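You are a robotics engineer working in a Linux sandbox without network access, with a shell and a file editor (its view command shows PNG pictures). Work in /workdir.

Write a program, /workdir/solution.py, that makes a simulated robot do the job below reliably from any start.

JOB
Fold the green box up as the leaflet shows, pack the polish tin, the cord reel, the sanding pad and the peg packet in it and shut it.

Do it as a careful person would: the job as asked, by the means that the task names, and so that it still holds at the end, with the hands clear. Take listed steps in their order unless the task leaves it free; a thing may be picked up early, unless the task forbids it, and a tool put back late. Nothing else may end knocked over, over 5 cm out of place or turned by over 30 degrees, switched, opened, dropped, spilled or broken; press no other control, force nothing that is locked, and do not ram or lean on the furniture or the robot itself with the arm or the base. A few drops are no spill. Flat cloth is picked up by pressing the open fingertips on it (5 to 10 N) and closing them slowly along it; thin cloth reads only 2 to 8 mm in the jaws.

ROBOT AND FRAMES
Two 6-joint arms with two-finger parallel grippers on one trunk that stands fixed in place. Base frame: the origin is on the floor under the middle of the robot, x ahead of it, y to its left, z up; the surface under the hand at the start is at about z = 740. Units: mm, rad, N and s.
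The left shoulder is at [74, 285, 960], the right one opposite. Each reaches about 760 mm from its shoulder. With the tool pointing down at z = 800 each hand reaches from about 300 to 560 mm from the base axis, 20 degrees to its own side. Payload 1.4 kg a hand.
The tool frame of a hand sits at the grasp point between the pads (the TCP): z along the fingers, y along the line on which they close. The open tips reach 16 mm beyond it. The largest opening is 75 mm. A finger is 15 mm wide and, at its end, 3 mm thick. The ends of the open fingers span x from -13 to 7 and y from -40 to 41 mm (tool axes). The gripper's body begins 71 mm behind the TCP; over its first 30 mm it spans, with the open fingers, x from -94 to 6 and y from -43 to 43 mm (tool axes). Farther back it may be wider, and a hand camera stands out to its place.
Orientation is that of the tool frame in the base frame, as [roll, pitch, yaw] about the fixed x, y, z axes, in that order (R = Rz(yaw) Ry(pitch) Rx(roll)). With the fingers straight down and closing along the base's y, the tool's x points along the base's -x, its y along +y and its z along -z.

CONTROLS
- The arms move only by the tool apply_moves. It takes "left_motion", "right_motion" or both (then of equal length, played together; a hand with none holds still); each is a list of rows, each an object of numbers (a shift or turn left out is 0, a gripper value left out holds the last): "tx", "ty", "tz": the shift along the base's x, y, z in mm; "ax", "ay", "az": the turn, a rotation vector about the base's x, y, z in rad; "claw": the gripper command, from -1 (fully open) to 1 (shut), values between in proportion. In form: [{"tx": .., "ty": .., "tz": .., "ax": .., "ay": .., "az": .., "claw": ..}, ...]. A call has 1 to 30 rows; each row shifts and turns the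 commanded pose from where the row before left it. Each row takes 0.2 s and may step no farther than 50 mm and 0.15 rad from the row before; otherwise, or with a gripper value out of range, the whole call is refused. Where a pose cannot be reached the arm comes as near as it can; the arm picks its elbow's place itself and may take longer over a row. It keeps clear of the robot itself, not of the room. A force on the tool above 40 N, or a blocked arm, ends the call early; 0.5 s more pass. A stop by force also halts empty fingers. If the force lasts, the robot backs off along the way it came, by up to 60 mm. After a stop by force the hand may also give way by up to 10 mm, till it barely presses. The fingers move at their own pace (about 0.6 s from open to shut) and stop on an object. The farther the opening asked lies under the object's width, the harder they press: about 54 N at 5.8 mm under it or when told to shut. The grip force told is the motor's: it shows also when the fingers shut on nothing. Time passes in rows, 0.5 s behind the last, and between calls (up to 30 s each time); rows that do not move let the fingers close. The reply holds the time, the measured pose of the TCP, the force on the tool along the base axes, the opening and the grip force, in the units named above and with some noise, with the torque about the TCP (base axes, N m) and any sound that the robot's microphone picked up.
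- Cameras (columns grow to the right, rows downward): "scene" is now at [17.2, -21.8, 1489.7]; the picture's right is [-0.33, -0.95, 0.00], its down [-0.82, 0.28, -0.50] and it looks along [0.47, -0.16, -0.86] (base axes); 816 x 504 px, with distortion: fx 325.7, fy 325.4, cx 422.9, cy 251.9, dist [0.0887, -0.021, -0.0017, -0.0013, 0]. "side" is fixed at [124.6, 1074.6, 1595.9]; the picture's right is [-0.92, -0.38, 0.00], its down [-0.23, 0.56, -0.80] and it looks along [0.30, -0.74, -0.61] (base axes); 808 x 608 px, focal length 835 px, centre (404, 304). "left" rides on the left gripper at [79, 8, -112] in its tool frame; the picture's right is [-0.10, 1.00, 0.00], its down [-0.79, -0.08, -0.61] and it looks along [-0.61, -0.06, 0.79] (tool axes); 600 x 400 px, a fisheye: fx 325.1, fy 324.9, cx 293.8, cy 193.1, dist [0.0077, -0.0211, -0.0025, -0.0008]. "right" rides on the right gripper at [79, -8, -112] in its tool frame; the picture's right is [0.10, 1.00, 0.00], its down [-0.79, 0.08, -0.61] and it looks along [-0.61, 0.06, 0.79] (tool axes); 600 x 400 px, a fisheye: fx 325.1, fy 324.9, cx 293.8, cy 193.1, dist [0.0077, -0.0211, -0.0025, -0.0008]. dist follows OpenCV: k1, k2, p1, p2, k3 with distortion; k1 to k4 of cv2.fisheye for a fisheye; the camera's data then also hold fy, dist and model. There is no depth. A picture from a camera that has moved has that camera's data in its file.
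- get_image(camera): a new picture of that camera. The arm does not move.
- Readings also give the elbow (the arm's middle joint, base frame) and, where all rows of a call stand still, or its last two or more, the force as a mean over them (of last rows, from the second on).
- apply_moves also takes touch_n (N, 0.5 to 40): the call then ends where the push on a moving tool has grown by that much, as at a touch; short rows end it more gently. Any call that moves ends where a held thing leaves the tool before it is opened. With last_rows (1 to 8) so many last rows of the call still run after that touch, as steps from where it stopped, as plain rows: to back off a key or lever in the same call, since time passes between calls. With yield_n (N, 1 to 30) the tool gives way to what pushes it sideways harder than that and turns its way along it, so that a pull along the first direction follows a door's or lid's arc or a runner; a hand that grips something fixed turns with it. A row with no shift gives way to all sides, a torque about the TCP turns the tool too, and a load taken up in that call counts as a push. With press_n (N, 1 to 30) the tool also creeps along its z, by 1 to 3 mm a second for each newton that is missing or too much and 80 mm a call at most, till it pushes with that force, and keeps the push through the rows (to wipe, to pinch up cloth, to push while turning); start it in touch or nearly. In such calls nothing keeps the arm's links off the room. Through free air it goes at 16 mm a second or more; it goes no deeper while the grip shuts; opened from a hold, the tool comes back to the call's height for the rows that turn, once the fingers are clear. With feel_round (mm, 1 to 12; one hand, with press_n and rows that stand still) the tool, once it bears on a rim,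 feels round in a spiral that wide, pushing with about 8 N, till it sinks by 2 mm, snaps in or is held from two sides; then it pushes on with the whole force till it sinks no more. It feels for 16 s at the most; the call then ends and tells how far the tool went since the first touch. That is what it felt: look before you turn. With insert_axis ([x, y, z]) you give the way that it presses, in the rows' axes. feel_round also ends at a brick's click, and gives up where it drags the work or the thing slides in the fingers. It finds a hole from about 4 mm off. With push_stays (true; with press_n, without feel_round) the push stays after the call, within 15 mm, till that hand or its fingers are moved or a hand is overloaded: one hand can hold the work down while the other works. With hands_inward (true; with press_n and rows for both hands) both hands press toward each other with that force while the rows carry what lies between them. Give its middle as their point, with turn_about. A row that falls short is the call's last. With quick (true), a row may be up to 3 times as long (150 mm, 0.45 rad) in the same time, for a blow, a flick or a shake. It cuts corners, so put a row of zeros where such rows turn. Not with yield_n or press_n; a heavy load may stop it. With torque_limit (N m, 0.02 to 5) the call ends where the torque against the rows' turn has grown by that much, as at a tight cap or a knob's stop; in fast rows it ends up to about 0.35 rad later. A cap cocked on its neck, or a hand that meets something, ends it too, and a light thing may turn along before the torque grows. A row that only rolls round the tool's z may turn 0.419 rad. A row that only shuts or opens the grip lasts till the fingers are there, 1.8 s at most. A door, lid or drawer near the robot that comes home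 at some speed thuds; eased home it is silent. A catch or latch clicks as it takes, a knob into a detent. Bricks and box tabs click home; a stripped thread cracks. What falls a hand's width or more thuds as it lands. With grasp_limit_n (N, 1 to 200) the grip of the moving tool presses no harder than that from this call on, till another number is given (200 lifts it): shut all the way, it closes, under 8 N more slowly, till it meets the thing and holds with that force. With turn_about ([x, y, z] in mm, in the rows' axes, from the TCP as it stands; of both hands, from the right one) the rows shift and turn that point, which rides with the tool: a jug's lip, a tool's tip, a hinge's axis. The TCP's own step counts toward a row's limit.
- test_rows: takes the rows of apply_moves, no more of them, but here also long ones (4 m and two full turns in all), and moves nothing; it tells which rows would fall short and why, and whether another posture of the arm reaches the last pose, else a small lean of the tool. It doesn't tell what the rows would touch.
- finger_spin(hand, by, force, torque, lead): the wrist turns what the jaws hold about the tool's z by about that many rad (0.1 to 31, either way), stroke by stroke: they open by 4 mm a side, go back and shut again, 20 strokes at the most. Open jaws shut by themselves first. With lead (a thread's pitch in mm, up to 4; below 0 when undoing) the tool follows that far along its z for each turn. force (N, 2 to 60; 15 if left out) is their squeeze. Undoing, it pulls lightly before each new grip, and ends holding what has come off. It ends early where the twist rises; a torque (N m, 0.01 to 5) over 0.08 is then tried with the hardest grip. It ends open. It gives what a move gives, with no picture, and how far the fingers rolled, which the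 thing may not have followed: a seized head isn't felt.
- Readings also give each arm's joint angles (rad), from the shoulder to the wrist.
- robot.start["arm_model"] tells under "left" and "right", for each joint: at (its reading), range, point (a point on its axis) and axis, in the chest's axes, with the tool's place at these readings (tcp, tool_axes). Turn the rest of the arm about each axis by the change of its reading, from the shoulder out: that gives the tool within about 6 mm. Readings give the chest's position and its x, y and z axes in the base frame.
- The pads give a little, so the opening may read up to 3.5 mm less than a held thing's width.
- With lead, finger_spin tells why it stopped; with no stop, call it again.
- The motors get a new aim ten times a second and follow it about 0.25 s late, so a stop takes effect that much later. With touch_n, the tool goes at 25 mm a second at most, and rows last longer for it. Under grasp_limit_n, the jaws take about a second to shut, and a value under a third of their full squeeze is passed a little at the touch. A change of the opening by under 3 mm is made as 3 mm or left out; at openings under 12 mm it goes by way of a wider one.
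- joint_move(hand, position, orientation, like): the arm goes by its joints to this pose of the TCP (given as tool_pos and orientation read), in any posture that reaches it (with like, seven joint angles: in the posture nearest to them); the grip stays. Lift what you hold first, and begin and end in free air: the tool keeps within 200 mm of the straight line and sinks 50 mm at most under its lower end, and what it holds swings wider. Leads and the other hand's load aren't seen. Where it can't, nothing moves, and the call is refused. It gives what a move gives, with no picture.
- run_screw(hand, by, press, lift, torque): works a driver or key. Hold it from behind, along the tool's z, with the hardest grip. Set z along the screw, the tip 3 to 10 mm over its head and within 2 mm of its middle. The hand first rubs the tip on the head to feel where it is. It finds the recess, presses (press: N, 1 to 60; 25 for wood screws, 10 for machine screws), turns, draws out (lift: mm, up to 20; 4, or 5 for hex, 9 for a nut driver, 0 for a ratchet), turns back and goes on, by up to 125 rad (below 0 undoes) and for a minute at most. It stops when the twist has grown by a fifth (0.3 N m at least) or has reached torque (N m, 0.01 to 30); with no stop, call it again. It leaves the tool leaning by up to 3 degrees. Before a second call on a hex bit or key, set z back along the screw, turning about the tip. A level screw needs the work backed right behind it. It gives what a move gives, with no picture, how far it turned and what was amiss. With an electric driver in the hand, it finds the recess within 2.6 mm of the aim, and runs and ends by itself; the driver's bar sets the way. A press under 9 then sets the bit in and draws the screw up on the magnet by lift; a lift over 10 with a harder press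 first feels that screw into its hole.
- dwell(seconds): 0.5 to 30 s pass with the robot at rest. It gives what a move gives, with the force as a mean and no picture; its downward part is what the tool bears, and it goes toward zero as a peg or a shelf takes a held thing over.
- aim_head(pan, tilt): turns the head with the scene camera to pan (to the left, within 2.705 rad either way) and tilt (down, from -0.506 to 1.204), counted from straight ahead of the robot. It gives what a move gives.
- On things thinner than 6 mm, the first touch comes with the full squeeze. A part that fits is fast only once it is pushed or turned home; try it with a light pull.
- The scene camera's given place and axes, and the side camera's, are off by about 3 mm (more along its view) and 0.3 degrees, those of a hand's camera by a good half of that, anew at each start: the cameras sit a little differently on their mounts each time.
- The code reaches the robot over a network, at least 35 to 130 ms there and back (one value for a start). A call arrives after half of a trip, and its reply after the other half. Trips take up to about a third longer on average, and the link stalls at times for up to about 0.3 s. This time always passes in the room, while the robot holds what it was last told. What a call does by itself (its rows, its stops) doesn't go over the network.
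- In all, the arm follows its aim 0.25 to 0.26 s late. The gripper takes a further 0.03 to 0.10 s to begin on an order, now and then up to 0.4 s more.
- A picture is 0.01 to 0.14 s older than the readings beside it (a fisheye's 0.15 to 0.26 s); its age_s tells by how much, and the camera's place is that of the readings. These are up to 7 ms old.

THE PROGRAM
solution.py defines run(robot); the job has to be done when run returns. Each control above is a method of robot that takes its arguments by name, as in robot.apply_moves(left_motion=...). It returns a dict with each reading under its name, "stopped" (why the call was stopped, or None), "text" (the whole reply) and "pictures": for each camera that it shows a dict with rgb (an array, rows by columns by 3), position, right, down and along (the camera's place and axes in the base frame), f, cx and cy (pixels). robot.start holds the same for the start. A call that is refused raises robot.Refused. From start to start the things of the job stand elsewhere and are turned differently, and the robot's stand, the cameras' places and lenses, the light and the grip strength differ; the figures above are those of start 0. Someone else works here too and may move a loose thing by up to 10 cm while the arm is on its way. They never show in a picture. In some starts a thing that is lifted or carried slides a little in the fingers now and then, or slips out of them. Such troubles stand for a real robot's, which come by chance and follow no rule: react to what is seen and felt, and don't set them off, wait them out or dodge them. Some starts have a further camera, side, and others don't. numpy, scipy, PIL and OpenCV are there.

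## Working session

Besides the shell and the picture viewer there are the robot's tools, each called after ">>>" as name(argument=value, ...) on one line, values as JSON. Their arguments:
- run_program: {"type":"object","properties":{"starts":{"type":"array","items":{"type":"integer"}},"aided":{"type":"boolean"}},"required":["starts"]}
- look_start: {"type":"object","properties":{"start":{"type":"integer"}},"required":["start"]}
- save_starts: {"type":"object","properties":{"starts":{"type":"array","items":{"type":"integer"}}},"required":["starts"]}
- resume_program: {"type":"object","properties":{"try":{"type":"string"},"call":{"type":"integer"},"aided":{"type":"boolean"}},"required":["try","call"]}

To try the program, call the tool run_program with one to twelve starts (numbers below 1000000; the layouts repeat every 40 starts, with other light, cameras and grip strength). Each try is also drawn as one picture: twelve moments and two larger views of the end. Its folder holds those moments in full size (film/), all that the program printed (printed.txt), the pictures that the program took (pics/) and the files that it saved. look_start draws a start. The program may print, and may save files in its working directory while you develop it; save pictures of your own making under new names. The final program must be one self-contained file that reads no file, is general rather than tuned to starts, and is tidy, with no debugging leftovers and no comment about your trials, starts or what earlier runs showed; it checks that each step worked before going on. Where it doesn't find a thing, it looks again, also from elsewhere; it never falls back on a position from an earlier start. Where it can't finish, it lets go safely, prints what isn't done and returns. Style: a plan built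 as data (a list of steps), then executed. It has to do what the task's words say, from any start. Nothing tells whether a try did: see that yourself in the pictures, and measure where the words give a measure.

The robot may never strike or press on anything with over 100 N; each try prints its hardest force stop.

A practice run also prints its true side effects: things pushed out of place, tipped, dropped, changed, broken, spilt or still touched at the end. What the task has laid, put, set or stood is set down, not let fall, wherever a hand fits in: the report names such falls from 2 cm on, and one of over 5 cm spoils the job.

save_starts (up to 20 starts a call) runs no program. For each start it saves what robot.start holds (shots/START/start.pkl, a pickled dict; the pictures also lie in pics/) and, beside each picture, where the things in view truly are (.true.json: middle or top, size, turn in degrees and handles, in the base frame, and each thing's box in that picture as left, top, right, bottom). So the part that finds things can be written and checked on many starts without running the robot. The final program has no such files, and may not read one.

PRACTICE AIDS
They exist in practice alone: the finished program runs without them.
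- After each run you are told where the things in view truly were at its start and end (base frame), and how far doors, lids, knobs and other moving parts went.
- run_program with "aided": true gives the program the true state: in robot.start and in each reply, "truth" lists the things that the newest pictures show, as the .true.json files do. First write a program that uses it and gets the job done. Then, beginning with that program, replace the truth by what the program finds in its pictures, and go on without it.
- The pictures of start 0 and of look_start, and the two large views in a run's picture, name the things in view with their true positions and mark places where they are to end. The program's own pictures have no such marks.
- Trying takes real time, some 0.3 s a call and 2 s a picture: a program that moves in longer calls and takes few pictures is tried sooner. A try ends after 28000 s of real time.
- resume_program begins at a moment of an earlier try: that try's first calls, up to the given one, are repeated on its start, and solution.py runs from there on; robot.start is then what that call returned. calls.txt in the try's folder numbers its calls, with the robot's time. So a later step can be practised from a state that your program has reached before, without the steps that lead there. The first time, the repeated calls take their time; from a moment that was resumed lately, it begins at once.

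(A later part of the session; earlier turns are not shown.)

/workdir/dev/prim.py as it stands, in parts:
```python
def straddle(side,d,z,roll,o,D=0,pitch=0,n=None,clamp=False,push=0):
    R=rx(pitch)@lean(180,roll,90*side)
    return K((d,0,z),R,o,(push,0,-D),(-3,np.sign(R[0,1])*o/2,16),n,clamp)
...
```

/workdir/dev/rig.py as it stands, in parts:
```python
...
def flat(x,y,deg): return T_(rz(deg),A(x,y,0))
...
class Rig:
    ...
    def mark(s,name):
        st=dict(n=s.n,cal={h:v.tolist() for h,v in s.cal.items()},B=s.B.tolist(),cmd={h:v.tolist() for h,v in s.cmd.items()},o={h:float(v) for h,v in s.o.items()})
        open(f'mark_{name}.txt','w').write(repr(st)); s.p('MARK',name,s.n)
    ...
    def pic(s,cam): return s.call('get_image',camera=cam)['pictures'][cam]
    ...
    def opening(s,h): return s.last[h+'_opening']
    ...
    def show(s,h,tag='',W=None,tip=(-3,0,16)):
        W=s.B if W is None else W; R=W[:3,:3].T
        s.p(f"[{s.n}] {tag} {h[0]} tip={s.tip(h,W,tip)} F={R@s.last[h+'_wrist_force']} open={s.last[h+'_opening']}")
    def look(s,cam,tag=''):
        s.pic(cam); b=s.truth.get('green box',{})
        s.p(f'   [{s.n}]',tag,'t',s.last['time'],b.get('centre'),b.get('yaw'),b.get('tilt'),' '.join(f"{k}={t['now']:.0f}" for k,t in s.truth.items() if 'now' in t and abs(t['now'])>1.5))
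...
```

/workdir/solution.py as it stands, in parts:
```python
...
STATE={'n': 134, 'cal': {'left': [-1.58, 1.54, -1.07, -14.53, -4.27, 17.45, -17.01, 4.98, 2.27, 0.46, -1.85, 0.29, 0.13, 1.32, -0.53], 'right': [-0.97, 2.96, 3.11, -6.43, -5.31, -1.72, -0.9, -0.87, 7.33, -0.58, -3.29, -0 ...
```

```bash
cd /workdir; ls; ls dev runs; cat dev/rig.py
```

```text
__pycache__
dev
pics
runs
shots
solution.py
start0
tmp
dev:
cal8.py
crop.py
e1.py
e10.py
e11.py
e12.py
e13.py
e14.py
e2.py
e3.py
e4.py
e5.py
e6.py
e7.py
e8.py
e9.py
lib0.py
lib1.py
mk.sh
mont.py
o.sh
prim.py
rig.py
vis0.py

runs:
003_start8
004_start48
004_start8
005_start8
006_start8
007_start8
008_start8
009_start8
010_start8
011_start8
012_start8
013_start8
014_start8
015_start8
016_start8
017_start8
018_start8
019_start8
020_start8
021_start8
022_start8
023_start8
024_start8
025_start8
026_start8
027_start8
028_start8
029_start8
import numpy as np, cv2, pickle, time
from scipy.spatial.transform import Rotation as Rot
inv=np.linalg.inv
def A(*a): return np.array(a,float)
def rv(v): return cv2.Rodrigues(np.asarray(v,float))[0]
def logr(R): return Rot.from_matrix(R).as_rotvec()
def rx(d): return rv([np.radians(d),0,0])
def ry(d): return rv([0,np.radians(d),0])
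def rz(d): return rv([0,0,np.radians(d)])
DOWN=np.diag([-1.,1,-1])
KP=A(72,72,72,16,16,8)
KNOWN=('time:','left_','right_','chest','head pan','left joints allow','right joints allow','taken','stops so far')
def lean(az,tilt,spin=0):
    a=np.radians(az); return rv(np.radians(tilt)*A(np.sin(a),-np.cos(a),0))@rz(spin)@DOWN
def boxT(x,y,deg): return T_(rz(deg),A(x,y,740))
def flat(x,y,deg): return T_(rz(deg),A(x,y,0))
SHOULDER={'left':A(60,300,960),'right':A(60,-300,960)}
LOW=A(-2.5,-1.536,-1.25,-1.536,-1.536,-2.059); HIGH=A(2.5,2.059,1.484,1.536,1.536,2.059)
TOOL=np.array([[0,0,1.],[0,1,0],[-1,0,0]])
LINKS=((A(0,0,0),2),(A(20,0,0),1),(A(0,0,264),1),(A(245,0,60),1),(A(74,0,0),2),(A(0,0,0),0))
def fk(h,q):
    p=SHOULDER[h].copy(); R=np.eye(3); pts=[]; axs=[]
    for (d,i),a in zip(LINKS,q):
        p=p+R@d; pts.append(p); axs.append(R[:,i]); R=R@rv(np.eye(3)[i]*a)
    return T_(R@TOOL,p+R@A(166.3,0,-44)),np.array(pts),np.array(axs)
def ik(h,T):
    w=T[:3,3]-166.3*T[:3,2]-44*T[:3,0]-SHOULDER[h]; a=np.arctan2(w[1],w[0])
    M=rv([0,0,-a])@T[:3,:3]@TOOL.T
    e=np.arcsin(np.clip(M[1,0],-1,1)); g=np.arctan2(-M[2,0],M[0,0]); f=np.arctan2(-M[1,2],M[1,1])
    if g<-np.pi/2: g+=2*np.pi
    r,z=np.hypot(w[0],w[1])-20-74*np.cos(g),w[2]+74*np.sin(g); L1,L2=264.,np.hypot(245,60)
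    bend=np.arccos(np.clip((r*r+z*z-L1*L1-L2*L2)/(2*L1*L2),-1,1))
    b=np.arctan2(r,z)-np.arctan2(L2*np.sin(bend),L1+L2*np.cos(bend)); c=bend-np.pi/2+np.arctan2(60,245)
    return A(a,b,c,g-b-c,e,f)
def room(q): return np.degrees(np.minimum(q-LOW,HIGH-q)).min()
class K:
    def __init__(s,p,R,o=None,F=(0,0,0),tip=(-3,0,16),n=None,clamp=False):
        s.p=np.asarray(p,float); s.R=R; s.o=o; s.F=np.asarray(F,float); s.tip=np.asarray(tip,float); s.n=n; s.clamp=clamp
class Rig:
    def __init__(s,robot,state):
        s.r=robot; s.last={}; s.truth={}; s.n=state.get('n',0); s.note(robot.start)
        s.cal={h:np.array(v) for h,v in state['cal'].items()}; s.B=np.array(state['B'])
        s.cmd={h:np.array(state['cmd'][h]) if 'cmd' in state else s.read(h) for h in s.cal}
        s.o=dict(state.get('o',{h:75. for h in s.cal}))
    def mark(s,name):
        st=dict(n=s.n,cal={h:v.tolist() for h,v in s.cal.items()},B=s.B.tolist(),cmd={h:v.tolist() for h,v in s.cmd.items()},o={h:float(v) for h,v in s.o.items()})
        open(f'mark_{name}.txt','w').write(repr(st)); s.p('MARK',name,s.n)
    def p(s,*a):
        np.set_printoptions(precision=1, suppress=True, linewidth=200)
        with open('out.txt','a') as f: print(*a,file=f)
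    def note(s,r):
        s.last={**s.last,**r}
        for t in r.get('truth') or []: s.truth[t['name'].replace('green box ','')]=t
        for l in r['text'].split('\n'):
            if not any(l.startswith(k) for k in KNOWN): s.p(f'  [{s.n}] TEXT',l[:200])
        return r
    def call(s,name,**k):
        s.n+=1; return s.note(getattr(s.r,name)(**k))
    def wait(s,t): return s.call('dwell',seconds=t)
    def pic(s,cam): return s.call('get_image',camera=cam)['pictures'][cam]
    def read(s,h): return toolT(s.last,h)
    def opening(s,h): return s.last[h+'_opening']
    def q(s,h): return ik(h,s.read(h))
    def parts(s,h):
        x=s.cal[h]; c=A(400,0,800); R=rv(x[9:12]/200)
        return T_(R,c-R@c+x[6:9]),T_(np.eye(3),x[12:15]),x[:6]/200*(A(1,1,1,1,-1,1) if h=='right' else A(-1,1,1,1,1,-1))
    def true(s,h):
        L,Rr,dq=s.parts(h); return L@fk(h,s.q(h)+dq)[0]@Rr
    def tip(s,h,W=None,tip=(-3,0,16)): return (inv(s.B if W is None else W)@s.true(h)@np.r_[tip,1])[:3]
    def aim(s,h,k,W,q0):
        L,Rr,dq=s.parts(h); T=W@T_(k.R,k.p-k.R@k.tip)
        q=ik(h,inv(L)@T@inv(Rr)); Tt,pts,axs=fk(h,q)
        push=np.cross(axs,(Tt@np.r_[k.tip,1])[:3]-pts)@(W[:3,:3]@k.F)/1000/KP
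        c=q+push-dq
        if room(c)<0: s.p('UNREACH',h,k.p,c*57.3)
        return fk(h,np.clip(c,LOW,HIGH))[0],q
    def rows(s,h,keys,W,step,turn):
        out=[]; T0=s.cmd[h]; q=s.q(h); o0=s.o[h]
        for k in keys:
            T,q=s.aim(h,k,W,q); d=T[:3,3]-T0[:3,3]; w=logr(T[:3,:3]@T0[:3,:3].T)
            n=max(k.n or 1,int(np.ceil(max(np.linalg.norm(d)/step,np.linalg.norm(w)/turn))))
            for i in range(n):
                row=dict(zip(('tx','ty','tz','ax','ay','az'),map(float,np.r_[d,w]/n)))
                if k.clamp: row['claw']=1.
                elif k.o is not None: row['claw']=float(np.clip(1-(o0+(k.o-o0)*(i+1)/n)/37.5,-1,1))
                out.append(row)
            T0=T
            if k.o is not None: o0=k.o
        s.cmd[h]=T0; s.o[h]=o0
        return out
    def go(s,keys,W=None,step=20,turn=0.12,**kw):
        W=s.B if W is None else W
        rows={h:s.rows(h,k if isinstance(k,list) else [k],W,step,turn) for h,k in keys.items()}
        m=max(len(r) for r in rows.values())
        for r in rows.values(): r+=[{'tx':0.}]*(m-len(r))
        for i in range(0,m,30):
            r=s.call('apply_moves',**{h+'_motion':v[i:i+30] for h,v in rows.items()},**kw)
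            if r['stopped'] or 'out of reach' in r['text']:
                s.p('   SHORT/STOP',r['stopped'])
                for h in rows: s.cmd[h]=s.read(h)
                return False
        return True
    def show(s,h,tag='',W=None,tip=(-3,0,16)):
        W=s.B if W is None else W; R=W[:3,:3].T
        s.p(f"[{s.n}] {tag} {h[0]} tip={s.tip(h,W,tip)} F={R@s.last[h+'_wrist_force']} open={s.last[h+'_opening']}")
    def look(s,cam,tag=''):
        s.pic(cam); b=s.truth.get('green box',{})
        s.p(f'   [{s.n}]',tag,'t',s.last['time'],b.get('centre'),b.get('yaw'),b.get('tilt'),' '.join(f"{k}={t['now']:.0f}" for k,t in s.truth.items() if 'now' in t and abs(t['now'])>1.5))
    def locate(s):
        """box pose from the truth of the panels that lie flat or whose pivots are on the base"""
        s.pic('scene'); b=s.truth['green box']; c=np.array(b['centre'][:2]); yaw=b['yaw']
        s.B=boxT(c[0],c[1],yaw)
    def ang(s,name): return s.truth[name]['now']
```

```bash
cd /workdir; cat dev/prim.py; cat dev/cal8.py | cut -c1-600; cat dev/mk.sh dev/o.sh
```

```text
def straddle(side,d,z,roll,o,D=0,pitch=0,n=None,clamp=False,push=0):
    R=rx(pitch)@lean(180,roll,90*side)
    return K((d,0,z),R,o,(push,0,-D),(-3,np.sign(R[0,1])*o/2,16),n,clamp)
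def crease(g,h,W,L,name,side,pitch=0,stages=3,hold=10,last=19,roll=35):
    def S(*a,**k): return straddle(side,*a,**{**k,'pitch':pitch+k.get('pitch',0)})
    def go(*keys,**kw): return g.go({h:list(keys)},W,**kw)
    def log(tag): g.pic(h); g.p(f'   [{g.n}] {tag} open={g.opening(h)} {name}={g.ang(name)} tip={g.tip(h,W)}')
    D=20; d=min(24,68-L); o=min(75,L+d+8)
    go(S(d,75,-2.5,o),step=40); go(S(d,8,-2.5,o),S(d,3,-2.5,o,n=2),S(d,3,-2.5,o,D,n=3))
    go(S(d,3,-2.5,L+d,D,n=3,clamp=True),grasp_limit_n=16)
    c=g.opening(h)
    go(*[S(d,3,r,c-r*.15,D,n=2,clamp=True) for r in (8,18,28)]); log('rolled')
    g.o[h]=g.opening(h)
    if stages==1:
        go(S(d,3,28,o,10,n=3),S(d,3,10,o),S(d,75,0,o)); log('rest'); return
    go(S(d,3,28,o,10,n=3),S(d,3,-2.5,o,10),S(d,3,-2.5,o,D))
    go(S(d,3,-2.5,g.opening(h)-12,D,n=3,clamp=True),grasp_limit_n=18)
    for i in range(10):
        c=g.opening(h)
        if c<5: break
        go(S(d*min(1,c/50),3,-2.5,max(3,c-8),D,pitch=12*(-1)**i,n=4,clamp=True))
    log(f'wiggled {i}')
    x=g.tip(h,W)[0]; W=W@flat(x,0,0)
    go(S(1.4,3,0,2.8,8,n=3,clamp=True),grasp_limit_n=200); go(S(1.4,4,30,2.8,8,n=6,clamp=True)); log('over')
    g.o[h]=3; go(S(1.4,4,0,2.8,5,n=4,clamp=True),S(1.4,3,0,40,3,n=4),S(1.4,55,0,40)); log('rest')
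    if stages==2: return
    d=min(L-4,69-L*np.cos(np.radians(58)))
    go(S(d,55,0,75),S(d,6,0,75),S(d,3,0,75,D,n=3))
    go(S(d,3,0,d+8,D,n=4,push=2),S(d,3,roll,d+2,D,n=3,push=5)); log('up')
    for c in np.linspace(d+2,last,4)[1:]: go(S(d,3,roll,c,D+2,n=3,push=5)); log('down')
    g.wait(hold); log('held')
    go(S(d,3,roll,50,10,n=5),S(d,3,0,75,5,n=3),S(d,75,0,75)); log('rest')

HINGES={'front wall':('base',(0,-86.5),(-1,0)),'wall top':('front wall',(0,-134.6),(-1,0)),'inner wall':('wall top',(0,-141.4),(-1,0)),
 'back wall':('base',(0,86.5),(1,0)),'lid':('back wall',(0,134.5),(1,0)),'lid flap':('lid',(0,297.5),(1,0))}
for nm,sg in (('left',-1),('right',1)):
    HINGES[nm+' side']=('base',(sg*86.5,0),(0,-sg)); HINGES[nm+' front ear']=(nm+' side',(0,-83.3),(-1,0))
    HINGES[nm+' back ear']=(nm+' side',(0,83.3),(1,0)); HINGES[nm+' lid wing']=('lid',(sg*82,0),(0,-sg))
def panel(name,ang):
    if name=='base': return np.eye(4)
    par,pt,ax=HINGES[name]; R=rv(np.radians(ang.get(name,0))*A(*ax,0)); c=A(*pt,1.4)
    return panel(par,ang)@T_(R,c-R@c)
def at(T,*p): return (T@np.r_[p,1])[:3]
def park(g,h): g.go({h:K((250,400 if h=='left' else -400,950),DOWN,75)},np.eye(4),step=45)
def rise(g,h,z=110):
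    T=inv(g.B)@g.true(h); p=at(T,-3,0,16); g.go({h:K((p[0],p[1],z),T[:3,:3])},step=25)
def hold(g,h,u,v,R,N=15,o=60):
    g.go({h:K((u,v,110),R,o,tip=(5,0,16))},step=40)
    g.go({h:[K((u,v,10),R,tip=(5,0,16)),K((u,v,3),R,tip=(5,0,16),n=2),K((u,v,3),R,F=(0,0,-N),tip=(5,0,16),n=3)]})
def ear(g,h,su,sv,R,theta,top=122,wait=8):
    nm=('left' if su<0 else 'right'); name=nm+(' front ear' if sv<0 else ' back ear')
    def P(a,z=22,off=9):
        T=panel(name,{nm+' side':theta+(8 if 10<a<70 else 0),name:a}); p=at(T,su*(86.5+35),sv*(83.3+45),-off); return K((p[0],p[1],z),R,0)
    g.go({h:P(-25,110)},step=40); g.go({h:P(-25)}); g.look(h,'before')
    g.go({h:[P(a) for a in (0,20,40,60,80,100,top)]},step=8); g.look(h,'pushed'); g.show(h)
    g.wait(wait); g.look(h,'held')
    g.go({h:[P(90),P(55,off=14),P(55,110,14)]},step=15); g.look(h,'rest')

def peg(O,I,F=(0,0),n=None,side=1,clamp=False):
    d=np.subtract(I,O); o=np.hypot(*d); R=lean(0,np.degrees(np.arctan2(d[1],d[0])),90*side)
    return K((I[0],0,I[1]),R,o,(F[0],0,F[1]),(-3,np.sign(R[0,1])*o/2,16),n,clamp)
def tipk(I,tilt,o,F=(0,0),n=None,side=1,clamp=False):
    R=lean(0,tilt,90*side); return K((I[0],0,I[1]),R,o,(F[0],0,F[1]),(-3,np.sign(R[0,1])*o/2,16),n,clamp)
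def ear(g,h,su,sv,R,theta,top=150,wait=8):
    nm=('left' if su<0 else 'right'); name=nm+(' front ear' if sv<0 else ' back ear')
    def P(a,z=24,off=8,f=0):
        T=panel(name,{nm+' side':theta,name:a}); p=at(T,su*(86.5+33),sv*(83.3+45),-off); return K((p[0],p[1],z),R,0,F=T[:3,2]*f*A(1,1,0))
    g.go({h:P(-25,100)},step=40); g.go({h:P(-25)})
    g.go({h:[P(a,f=1.5) for a in np.linspace(0,top,8)]},step=10)
    g.wait(wait); g.look(h,'held')
    g.go({h:[P(115),P(80,off=12),P(80,100,12)]},step=15); g.look(h,'rest')
def away(g,h): 
    rise(g,h); g.go({h:K((0,220 if h=='left' else -220,120),DOWN)},step=40)
def carry(g,h,name,to,spin=0,spin2=0,z=0):
    g.pic('scene'); c=A(*g.truth[name]['centre']); I=np.eye(4); T=(-3,0,8)
    R=lean(0,0,spin); R2=lean(0,0,spin2); up=A(0,0,95); to=A(to[0],to[1],c[2]+z)
    g.go({h:K(c+up,R,75,tip=T)},I,step=40); g.go({h:[K(c,R,tip=T),K(c,R,tip=T,n=5,clamp=True)]},I,grasp_limit_n=15); g.o[h]=w=g.opening(h)
    g.go({h:[K(c+up,R,tip=T),K(to+up,R2,tip=T),K(to+A(0,0,8),R2,tip=T),K(to,R2,tip=T,n=3),K(to,R2,min(75,w+12),tip=T,n=3),K(to+up,R2,tip=T)]},I)
CAL8 = {'left': [-1.58, 1.54, -1.07, -14.53, -4.27, 17.45, -17.01, 4.98, 2.27, 0.46, -1.85, 0.29, 0.13, 1.32, -0.53], 'right': [-0.97, 2.96, 3.11, -6.43, -5.31, -1.72, -0.9, -0.87, 7.33, -0.58, -3.29, -0.02, -2.29, -0.68, -0.28]}

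MODEL={'left': {'at': [0.86778, 0.49148, 0.0, 1.31772, 1.34321, 1.57411, 0.86516], 'range': [[-2.58309, 3.01942], [-1.53589, 2.05949], [0.0, 0.0], [0.03491, 3.05433], [-1.53589, 1.53589], [0.03491, 3.10669], [-2.05949, 2.05949]], 'point': [[60.0, 300.0, -40.9], [72.9, 284.7, 0.0], [72.9, 284.7, 0.0], [153.5, 189.7, 232.7], [316.5, -2.8, 233.2], [341.6, -32.3, 158.7], [315.9, -1.8, 123.9]], 'axis': [[0.0, 0.0, -1.0], [0.7629, 0.6465, 0.0], [0.0, 0.0, 0.0], [0.7629, 0.6465, 0.0], [0.7629, 0.6465, 0.0], [0.6465, -0.7629, -0.0109], [0.0045, -0.0105, 0.9999]], 'slides': [False, False, False, False,
#!/bin/bash
# mk.sh eN [run mark]
cd /workdir; sed -n '1,$p' dev/vis0.py > solution.py; cat dev/rig.py dev/cal8.py dev/prim.py dev/$1.py >> solution.py
if [ -n "$2" ]; then f=$(ls runs/$2*/mark_$3.txt); echo "STATE=$(cat $f)" >> solution.py; ls -d runs/$2*; cut -c1-12 $f; fi
python3 -m py_compile solution.py
#!/bin/bash
cd /workdir; d=$(ls -d runs/* | tail -1); cat $d/out.txt | cut -c1-260; grep -A12 Traceback $d/printed.txt
```

```bash
cd /workdir; cat dev/e13.py; echo ------; cat dev/e14.py; echo -----; cat dev/vis0.py; ls start0/pics
```

```text
def lift(g,h,W,L,side,d,N=16,rolls=(5,10,18,28)):
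    def S(*a,**k): return straddle(side,*a,**k)
    def go(*keys,**kw): return g.go({h:list(keys)},W,**kw)
    D=20; o=min(75,L+d+8)
    go(S(d,75,-2.5,o),step=40); go(S(d,8,-2.5,o),S(d,3,-2.5,o,n=2),S(d,3,-2.5,o,D,n=3)); g.show(h,'down',W); g.look(h)
    go(S(d,3,-2.5,L+d,D,n=3,clamp=True),grasp_limit_n=N); g.show(h,'clamp',W); g.look(h)
    c=g.opening(h)
    for r in rolls: go(S(d,3,r,c-r*.15,D,n=2,clamp=True)); g.show(h,r,W); g.look(h)
    g.o[h]=g.opening(h)
    go(S(d,3,r,o,10,n=3),S(d,3,10,o),S(d,75,0,o)); g.look(h,'rest')
def run(robot):
    g=Rig(robot,STATE)
    away(g,'right'); g.locate()
    lift(g,'right',g.B@flat(0,-141.4,90),47,-1,18)
    away(g,'right'); g.locate(); g.look('right'); g.mark('c')
    hold(g,'left',0,60,lean(-90,30,-90))
    for su,th in ((-1,63),(1,69)): ear(g,'right',su,-1,lean(90,35,90),th)
    away(g,'right'); away(g,'left'); g.locate(); g.mark('d')
    hold(g,'right',0,-45,lean(90,25,90),o=30)
    for su,th in ((-1,63),(1,69)): ear(g,'left',su,1,lean(-90,35,-90),th)
    away(g,'left'); away(g,'right'); g.locate(); g.pic('side'); g.mark('e')
------
def run(robot):
    g=Rig(robot,STATE); h='right'
    carry(g,'right','polish tin',(420,-420)); away(g,'right'); g.locate(); g.mark('e2')
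    hold(g,'left',0,25,lean(-90,30,-90),N=18,o=30)
    W=g.B@flat(0,-86.5,90); sd=-1
    def go(*keys,**kw):
        g.go({h:list(keys)},W,**kw); k=keys[-1]; g.show(h,str(k.p[[0,2]]),W,k.tip); g.look(h); g.pic('side')
    g.go({h:tipk((-125,80),55,0,side=sd)},W,step=40)
    go(tipk((-120,10),55,0,side=sd),tipk((-118,2),55,0,(0,-2),side=sd,n=2))
    go(tipk((-88,2),55,0,(2,-2),side=sd),step=8)
    go(tipk((-80,28),55,20,(2,1),side=sd),step=8)
    go(tipk((-68,50),55,45,(2,1),side=sd),step=8)
    go(tipk((-36,72),55,55,(3,0),side=sd),step=8)
    go(tipk((3,78),50,55,(3,-1),side=sd),step=8)
    go(peg((-2,32),(33,66),(5,-3),side=sd),step=8)
    g.mark('f')
    go(peg((-2,30),(36,48),(5,-4),side=sd),step=8)
    go(peg((-2,22),(29,29),(4,-4),side=sd),step=8)
    go(peg((-2,16),(18,19),(3,-2),side=sd),step=8)
    go(peg((-2,14),(8,14),(3,0),side=sd,n=3),peg((-2,14),(8,14),(3,0),side=sd,n=4,clamp=True),grasp_limit_n=30)
    g.o[h]=9
    go(peg((-15,14),(21,14),side=sd,n=4),peg((-15,90),(21,90),side=sd))
    away(g,'left'); away(g,'right'); g.locate(); g.look(h); g.pic('side'); g.mark('g')
-----
import numpy as np, cv2, pickle
from scipy.spatial.transform import Rotation as Rot
from scipy.ndimage import map_coordinates
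from scipy.optimize import least_squares
np.set_printoptions(precision=2, suppress=True, linewidth=200)
def rv(v): return Rot.from_rotvec(np.asarray(v,float)).as_matrix()
def logr(R): return Rot.from_matrix(R).as_rotvec()
def T_(R,p):
    T=np.eye(4); T[:3,:3]=R; T[:3,3]=p; return T
def camT(p):
    R=np.array([p['right'],p['down'],p['along']]).T; u,_,v=np.linalg.svd(R); return T_(u@v,p['position'])
def pix(p,q):
    d=np.asarray(p.get('dist',[0]*5)); fy=p.get('fy',p['f'])
    if p.get('model')=='fisheye':
        r=np.hypot(q[...,0],q[...,1])+1e-9; t=np.arctan2(r,q[...,2]); t2=t*t
        k=t*(1+t2*(d[0]+t2*(d[1]+t2*(d[2]+t2*d[3]))))/r; x,y=q[...,0]*k,q[...,1]*k; bad=t>1.2
    else:
        z=np.maximum(q[...,2],1e-3); a,b=q[...,0]/z,q[...,1]/z; r2=a*a+b*b; k=1+r2*(d[0]+r2*(d[1]+r2*d[4]))
        x=a*k+2*d[2]*a*b+d[3]*(r2+2*a*a); y=b*k+d[2]*(r2+2*b*b)+2*d[3]*a*b; bad=r2>2.6
    o=np.stack([p['f']*x+p['cx'],fy*y+p['cy']],-1); o[bad]=-1e4
    return o
def proj(p,T,P): return pix(p,(P-T[:3,3])@T[:3,:3])
def rectify(p,T,B,S=2.5,ur=(-150,150),vr=(-205,350),z=1.4):
    V,U=np.meshgrid(np.arange(*vr,1/S),np.arange(*ur,1/S))
    P=np.stack([U,V,np.full_like(U,z)],-1)@B[:3,:3].T+B[:3,3]
    m=proj(p,T,P).astype(np.float32)
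    return cv2.remap(p['rgb'],m[...,0],m[...,1],cv2.INTER_CUBIC),m
HALF=[(0,-188.3),(30,-188.3),(31,-191),(63,-191),(64,-188.3),(80.5,-188.3),(83.5,-141.4),(83.5,-134.6),(86.5,-134.6),(86.5,-86.5),(89.5,-83.3),(89.5,-143),(123,-143),(133,-124),(133,-83.3),(134.5,-83.3),(134.5,83.3),(133,83.3),(133,119),(122,138.3),(89.5,138.3),(89.5,83.3),(86.5,86.5),(86.5,134.5),(82,134.5),(82,140),(97,151),(122,183),(122,275),(82,290),(82,297.5),(77,297.5),(65,336.5),(0,336.5)]
def edge_samples(half=HALF,step=4,skip=()):
    P=[];N=[];I=[]
    for sg in (1,-1):
        for i in range(len(half)-1):
            a,b=np.array(half[i],float),np.array(half[i+1],float); L=np.linalg.norm(b-a)
            if L<10 or i in skip: continue
            t=(b-a)/L; n=np.array([t[1],-t[0]])
            for s in np.linspace(2.5,L-2.5,max(2,int(L/step))):
                q=a+t*s; P.append([sg*q[0],q[1],1.4]); N.append([sg*n[0],n[1],0]); I.append(i+(100 if sg<0 else 0))
    return np.array(P),np.array(N),np.array(I)
def search(p,T,P,N,rng):
    rgb=p['rgb'].astype(np.float32); g=rgb[...,1]-rgb[...,0]; s=rgb.sum(-1)
    a=proj(p,T,P); t=proj(p,T,P+np.cross(N,[0,0,1.]))-a; n=np.stack([t[:,1],-t[:,0]],-1); n/=np.linalg.norm(n,axis=1,keepdims=True)+1e-9
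    n*=np.sign(((proj(p,T,P+N)-a)*n).sum(1))[:,None]
    k=np.arange(-rng-4,rng+4.1,0.5); tt=np.stack([-n[:,1],n[:,0]],-1)
    def prof(im): return np.mean([map_coordinates(im,[(a[:,1]+o*tt[:,1])[:,None]+n[:,1:2]*k,(a[:,0]+o*tt[:,0])[:,None]+n[:,0:1]*k],order=1,cval=np.nan) for o in (-1,0,1)],0)
    G=prof(g); S=prof(s); c=G/(S+30)
    d=np.zeros(len(P)); ok=np.zeros(len(P),bool)
    for i in range(len(P)):
        ins=c[i,:-12]; out=c[i,12:]; so=np.max([S[i,12:],np.r_[S[i,16:],[0]*4]],0); kk=k[6:-6]
        sc=np.where((ins>0.08)&(out<0.03)&(so>0.7*S[i,:-12]),(c[i,4:-8]-c[i,8:-4])-0.001*np.abs(kk),-1); sc=np.nan_to_num(sc,nan=-1)
        j=np.argmax(sc)
        if sc[j]<=0: continue
        w=G[i,j:j+13]; hi,lo=w[:2].mean(),w[-2:].mean()
        if not hi-lo>10: continue
        d[i]=k[j]+0.5*(np.clip((w-lo)/(hi-lo),-.2,1.2).sum()-0.5); ok[i]=True
    return a+n*d[:,None],n,ok
def fitcam(p,T,P,N,ranges=(30,20,10,5,3)):
    T0=T.copy(); x=np.zeros(6)
    mk=lambda x:T_(rv(x[3:]/200)@T0[:3,:3],T0[:3,3]+x[:3])
    for r in ranges:
        q,n,ok=search(p,mk(x),P,N,r)
        f=lambda x:np.r_[((proj(p,mk(x),P[ok])-q[ok])*n[ok]).sum(1),x/15]
        sol=least_squares(f,x,loss='cauchy',f_scale=max(0.5,r/5)); x=sol.x
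    res=np.full(len(P),np.nan); res[ok]=sol.fun[:-6]
    return mk(x),res,np.linalg.inv(sol.jac.T@sol.jac)
class Arm:
    def __init__(s,m,chest=(0,0,960.)):
        k=[0,1,3,4,5,6]; s.k=k
        s.at=np.array(m['at'])[k]; s.rng=np.array(m['range'])[k]; s.pt=np.array(m['point'])[k]+chest; s.ax=np.array(m['axis'])[k]; s.ax/=np.linalg.norm(s.ax,axis=1)[:,None]
        u,_,v=np.linalg.svd(np.array(m['tool_axes']).T); s.T0=T_(u@v,np.array(m['tcp'])+chest)
    def fk(s,q,full=False):
        T=np.eye(4); pts=[];axs=[];Ts=[]
        for i in range(6):
            pts.append(T[:3,:3]@s.pt[i]+T[:3,3]); axs.append(T[:3,:3]@s.ax[i])
            R=cv2.Rodrigues(s.ax[i]*(q[i]-s.at[i]))[0]; T=T@T_(R,s.pt[i]-R@s.pt[i]); Ts.append(T)
        T=T@s.T0
        return (T,np.array(pts),np.array(axs),Ts) if full else T
    def ik(s,T,q0=None):
        q=(s.at if q0 is None else q0).copy()
        for it in range(60):
            F,pts,axs,_=s.fk(q,True); e=np.r_[T[:3,3]-F[:3,3],200*cv2.Rodrigues(T[:3,:3]@F[:3,:3].T)[0].ravel()]
            if np.linalg.norm(e)<0.02: break
            J=np.vstack([np.cross(axs,F[:3,3]-pts).T,200*axs.T]); dq=np.linalg.solve(J.T@J+100*np.eye(6),J.T@e)
            q=np.clip(q+dq*min(1,0.4/np.abs(dq).max()),s.rng[:,0],s.rng[:,1])
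        return q,np.linalg.norm(e)
def toolT(r,h): return T_(Rot.from_euler('xyz',r[h+'_orientation']).as_matrix(),r[h+'_tool_pos'])
000_left.json
000_left.png
000_right.json
000_right.png
000_scene.json
000_scene.png
000_side.json
000_side.png
```

View /workdir/start0/pics/000_side.png

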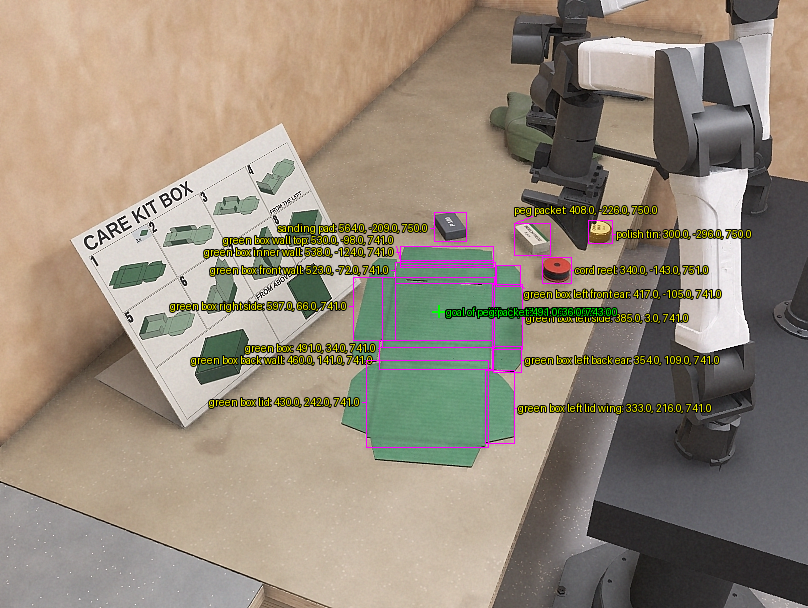

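```bash
cd /workdir; ls runs/029_start8 runs/029_start8/pics pics | head -80; cat runs/029_start8/out.txt | cut -c1-240; cat dev/mont.py dev/crop.py
```

```text
pics:

runs/029_start8:
calls.txt
film
film.png
mark_e2.txt
mark_f.txt
mark_g.txt
out.txt
pics
printed.txt
solution.py

runs/029_start8/pics:
163_side.json
163_side.png
164_scene.json
164_scene.png
171_scene.json
171_scene.png
176_right.json
176_right.png
177_side.json
177_side.png
179_right.json
179_right.png
180_side.json
180_side.png
183_right.json
183_right.png
184_side.json
184_side.png
186_right.json
186_right.png
187_side.json
187_side.png
189_right.json
189_right.png
190_side.json
190_side.png
192_right.json
192_right.png
193_side.json
193_side.png
195_right.json
195_right.png
196_side.json
196_side.png
198_right.json
198_right.png
199_side.json
199_side.png
201_right.json
201_right.png
202_side.json
202_side.png
204_right.json
204_right.png
205_side.json
205_side.png
207_right.json
207_right.png
208_side.json
208_side.png
211_right.json
211_right.png
212_side.json
212_side.png
217_scene.json
217_scene.png
218_right.json
218_right.png
219_side.json
219_side.png
MARK e2 141
[145] [-118.    2.] r tip=[-121.     0.4    1.5] F=[1.4 1.3 2.3] open=0.0
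   [146]  t 255.9 [377.0, -25.0, 741.0] 4.0 0 inner wall=7 left front ear=90 right front ear=87 right back ear=90 left back ear=91 right side=63 left side=58
  [148] TEXT stopped in row 5 (right hand): the force on the tool passed its limit at 40 N (the readings are from after the stop); the commanded pose is now the measured one
   SHORT/STOP stopped in row 5 (right hand): the force on the tool passed its limit at 40 N (the readings are from after the stop); the commanded pose is now the measured one
[148] [-88.   2.] r tip=[-105.5   -3.5    3. ] F=[-0.7 -0.4 -0.4] open=0.0
   [149]  t 257.6 [377.0, -26.0, 741.0] 4.0 0 inner wall=7 left front ear=90 right front ear=87 right back ear=90 left back ear=91 right side=63 left side=58
[151] [-80.  28.] r tip=[-75.6   0.8  29.6] F=[-1.3 -1.  -1.1] open=20.4
   [152]  t 259.3 [376.0, -17.0, 743.0] 4.0 1 inner wall=8 front wall=2 left front ear=90 right front ear=87 right back ear=90 left back ear=91 right side=63 left side=58
[154] [-68.  50.] r tip=[-64.2   0.9  51.6] F=[-0.6  0.1 -0.4] open=45.3
   [155]  t 260.4 [376.0, -17.0, 742.0] 4.0 0 inner wall=8 left front ear=90 right front ear=87 right back ear=90 left back ear=91 right side=63 left side=58
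[157] [-36.  72.] r tip=[-30.3   1.6  72.4] F=[-1.3 -1.5 -1.4] open=53.4
   [158]  t 262.1 [376.0, -17.0, 742.0] 4.0 0 inner wall=8 left front ear=90 right front ear=87 right back ear=90 left back ear=91 right side=63 left side=58
[160] [ 3. 78.] r tip=[ 7.9  3.4 75.6] F=[0.  2.  0.4] open=53.4
   [161]  t 263.8 [376.0, -17.0, 742.0] 4.0 0 inner wall=8 left front ear=90 right front ear=87 right back ear=90 left back ear=91 right side=63 left side=58
[163] [33. 66.] r tip=[41.   6.4 61.2] F=[-0.8 -1.8 -1.2] open=50.4
   [164]  t 265.5 [376.0, -17.0, 742.0] 4.0 0 inner wall=8 left front ear=90 right front ear=87 right back ear=90 left back ear=91 right side=63 left side=58
MARK f 165
[166] [36. 48.] r tip=[47.4  5.2 43.1] F=[-1.6  3.3  0.8] open=41.7
   [167]  t 266.8 [376.0, -17.0, 742.0] 4.0 0 inner wall=8 left front ear=90 right front ear=87 right back ear=90 left back ear=91 right side=63 left side=58
[169] [29. 29.] r tip=[39.9  2.8 24.6] F=[-1.4  3.2 -0.6] open=32.7
   [170]  t 267.9 [376.0, -17.0, 742.0] 4.0 0 inner wall=8 left front ear=90 right front ear=87 right back ear=90 left back ear=91 right side=63 left side=58
[172] [18. 19.] r tip=[28.8 -0.5 18.5] F=[-0.1 -1.4  0.7] open=20.7
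   [173]  t 269.3 [376.0, -17.0, 742.0] 4.0 0 inner wall=8 left front ear=90 right front ear=87 right back ear=90 left back ear=91 right side=63 left side=58
[175] [ 8. 14.] r tip=[22.3 -3.8 17.7] F=[-0.7 -0.4  1.1] open=0.0
   [176]  t 271.8 [376.0, -17.0, 742.0] 4.0 0 inner wall=8 left front ear=90 right front ear=87 right back ear=90 left back ear=91 right side=63 left side=58
[178] [21. 90.] r tip=[21.3  0.2 87.1] F=[-0.2  0.4 -1.8] open=36.0
   [179]  t 274.1 [376.0, -17.0, 742.0] 4.0 0 inner wall=8 left front ear=90 right front ear=87 right back ear=90 left back ear=91 right side=63 left side=58
  [181] TEXT left hand out of reach, approached as far as the arm can: row 6 (row 6: the arm would meet the other arm; short by 6.0 mm and 0.017 rad)
   SHORT/STOP None
   [186]  t 281.7 [376.0, -17.0, 742.0] 4.0 0 inner wall=8 left front ear=90 right front ear=87 right back ear=90 left back ear=91 right side=63 left side=58
MARK g 187
import sys,cv2,numpy as np,glob,os
# usage: mont.py run cols width pattern...   -> tmp/m.png
run=sys.argv[1]; cols=int(sys.argv[2]); w=int(sys.argv[3])
d=sorted(glob.glob('runs/*'))[-1] if run=='.' else sorted(glob.glob(f'runs/{run}*'))[0]
fs=[]
for p in sys.argv[4:]:
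    fs+=sorted(glob.glob(f'{d}/{p}.png' if '/' in p else f'{d}/pics/{p}.png'))
ims=[]
for f in fs:
    im=cv2.imread(f); h=int(w*2/3)
    k=min(w/im.shape[1],h/im.shape[0]); im=cv2.resize(im,None,fx=k,fy=k,interpolation=cv2.INTER_AREA if k<1 else cv2.INTER_CUBIC)
    o=np.zeros((h,w,3),np.uint8); o[:im.shape[0],:im.shape[1]]=im[:h,:w]
    cv2.putText(o,os.path.basename(f)[:-4],(3,16),0,0.55,(0,0,255),2); ims.append(o)
while len(ims)%cols: ims.append(np.zeros_like(ims[0]))
cv2.imwrite('tmp/m.png',np.vstack([np.hstack(ims[i:i+cols]) for i in range(0,len(ims),cols)]))
import sys,cv2,numpy as np,glob,os
# crop.py run cols scale x0 y0 x1 y1 patterns
run=sys.argv[1]; cols=int(sys.argv[2]); k=float(sys.argv[3]); x0,y0,x1,y1=map(int,sys.argv[4:8])
d=sorted(glob.glob('runs/*'))[-1] if run=='.' else sorted(glob.glob(f'runs/{run}*'))[0]
ims=[]
for p in sys.argv[8:]:
  for f in sorted(glob.glob(f'{d}/{p}.png' if '/' in p else f'{d}/pics/{p}.png')):
    o=cv2.resize(cv2.imread(f)[y0:y1,x0:x1],None,fx=k,fy=k,interpolation=cv2.INTER_CUBIC)
    cv2.putText(o,os.path.basename(f)[:-4],(3,16),0,0.5,(0,0,255),2); ims.append(o)
while len(ims)%cols: ims.append(np.zeros_like(ims[0]))
cv2.imwrite('tmp/m.png',np.vstack([np.hstack(ims[i:i+cols]) for i in range(0,len(ims),cols)]))
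```

```bash
cd /workdir; python3 dev/mont.py 029 2 600 176_right 179_right 177_side 180_side
```

```text
(no output)
```

View /workdir/tmp/m.png

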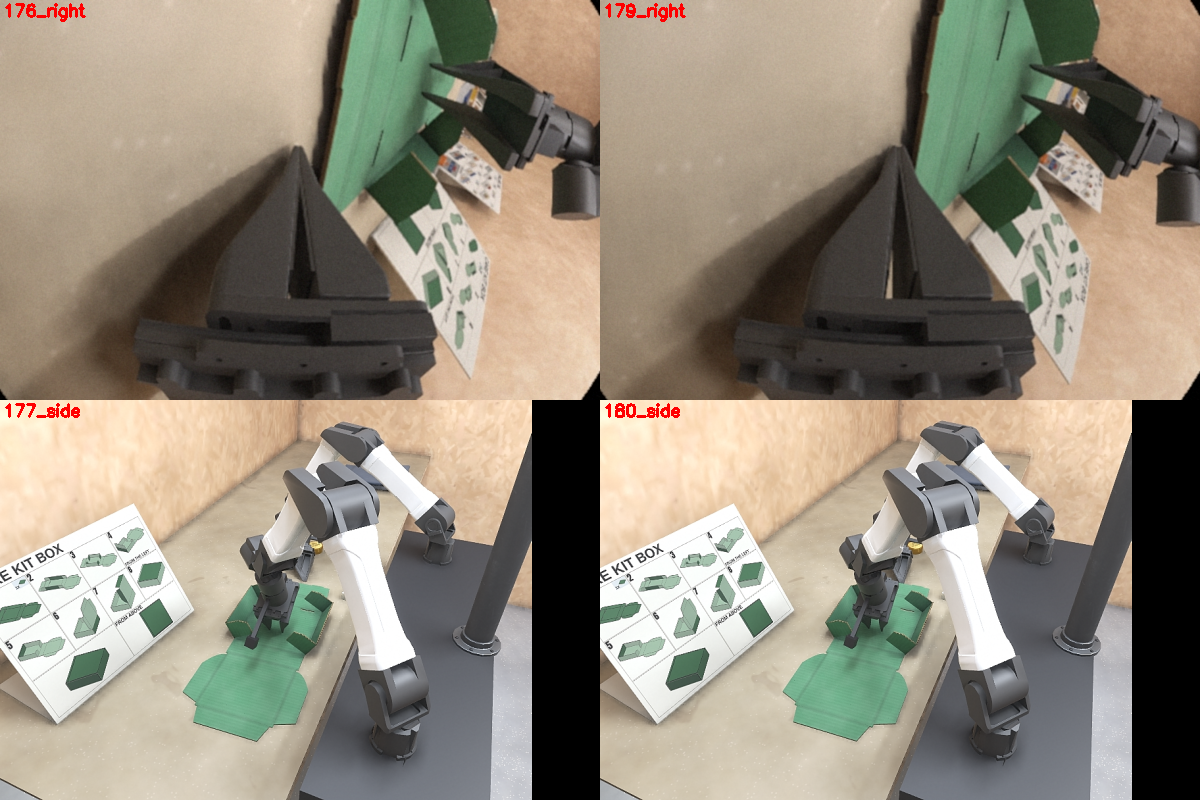

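```bash
cd /workdir; cat > dev/e15.py <<'E'
def run(robot):
    g=Rig(robot,STATE); h='right'; side=-1; L=47
    W=g.B@flat(0,-141.4,90)
    def S(*a,**k): return straddle(side,*a,**k)
    def go(*keys,**kw): return g.go({h:list(keys)},W,**kw)
    def log(tag): g.show(h,tag,W); g.look(h)
    D=20; d=21; o=75
    go(S(d,75,-2.5,o),step=40); go(S(d,8,-2.5,o),S(d,3,-2.5,o,n=2),S(d,3,-2.5,o,D,n=3)); log('down')
    go(S(d,3,-2.5,L+d,D,n=3,clamp=True),grasp_limit_n=16); log('clamp')
    c=g.opening(h)
    go(*[S(d,3,r,c-r*.15,D,n=2,clamp=True) for r in (8,18,28)]); log('rolled')
    g.o[h]=g.opening(h)
    go(S(d,3,28,o,10,n=3),S(d,3,-2.5,o,10),S(d,3,-2.5,o,D)); log('back')
    go(S(d,3,-2.5,g.opening(h)-12,D,n=3,clamp=True),grasp_limit_n=18); log('clamp2')
    for i in range(10):
        c=g.opening(h)
        if c<5: break
        go(S(d*min(1,c/50),3,-2.5,max(3,c-8),D,pitch=12*(-1)**i,n=4,clamp=True)); log(f'w{i}')
    g.pic('side'); g.mark('p')
E
dev/mk.sh e15 029 e2
```

```text
runs/029_start8
{'n': 141, '
```

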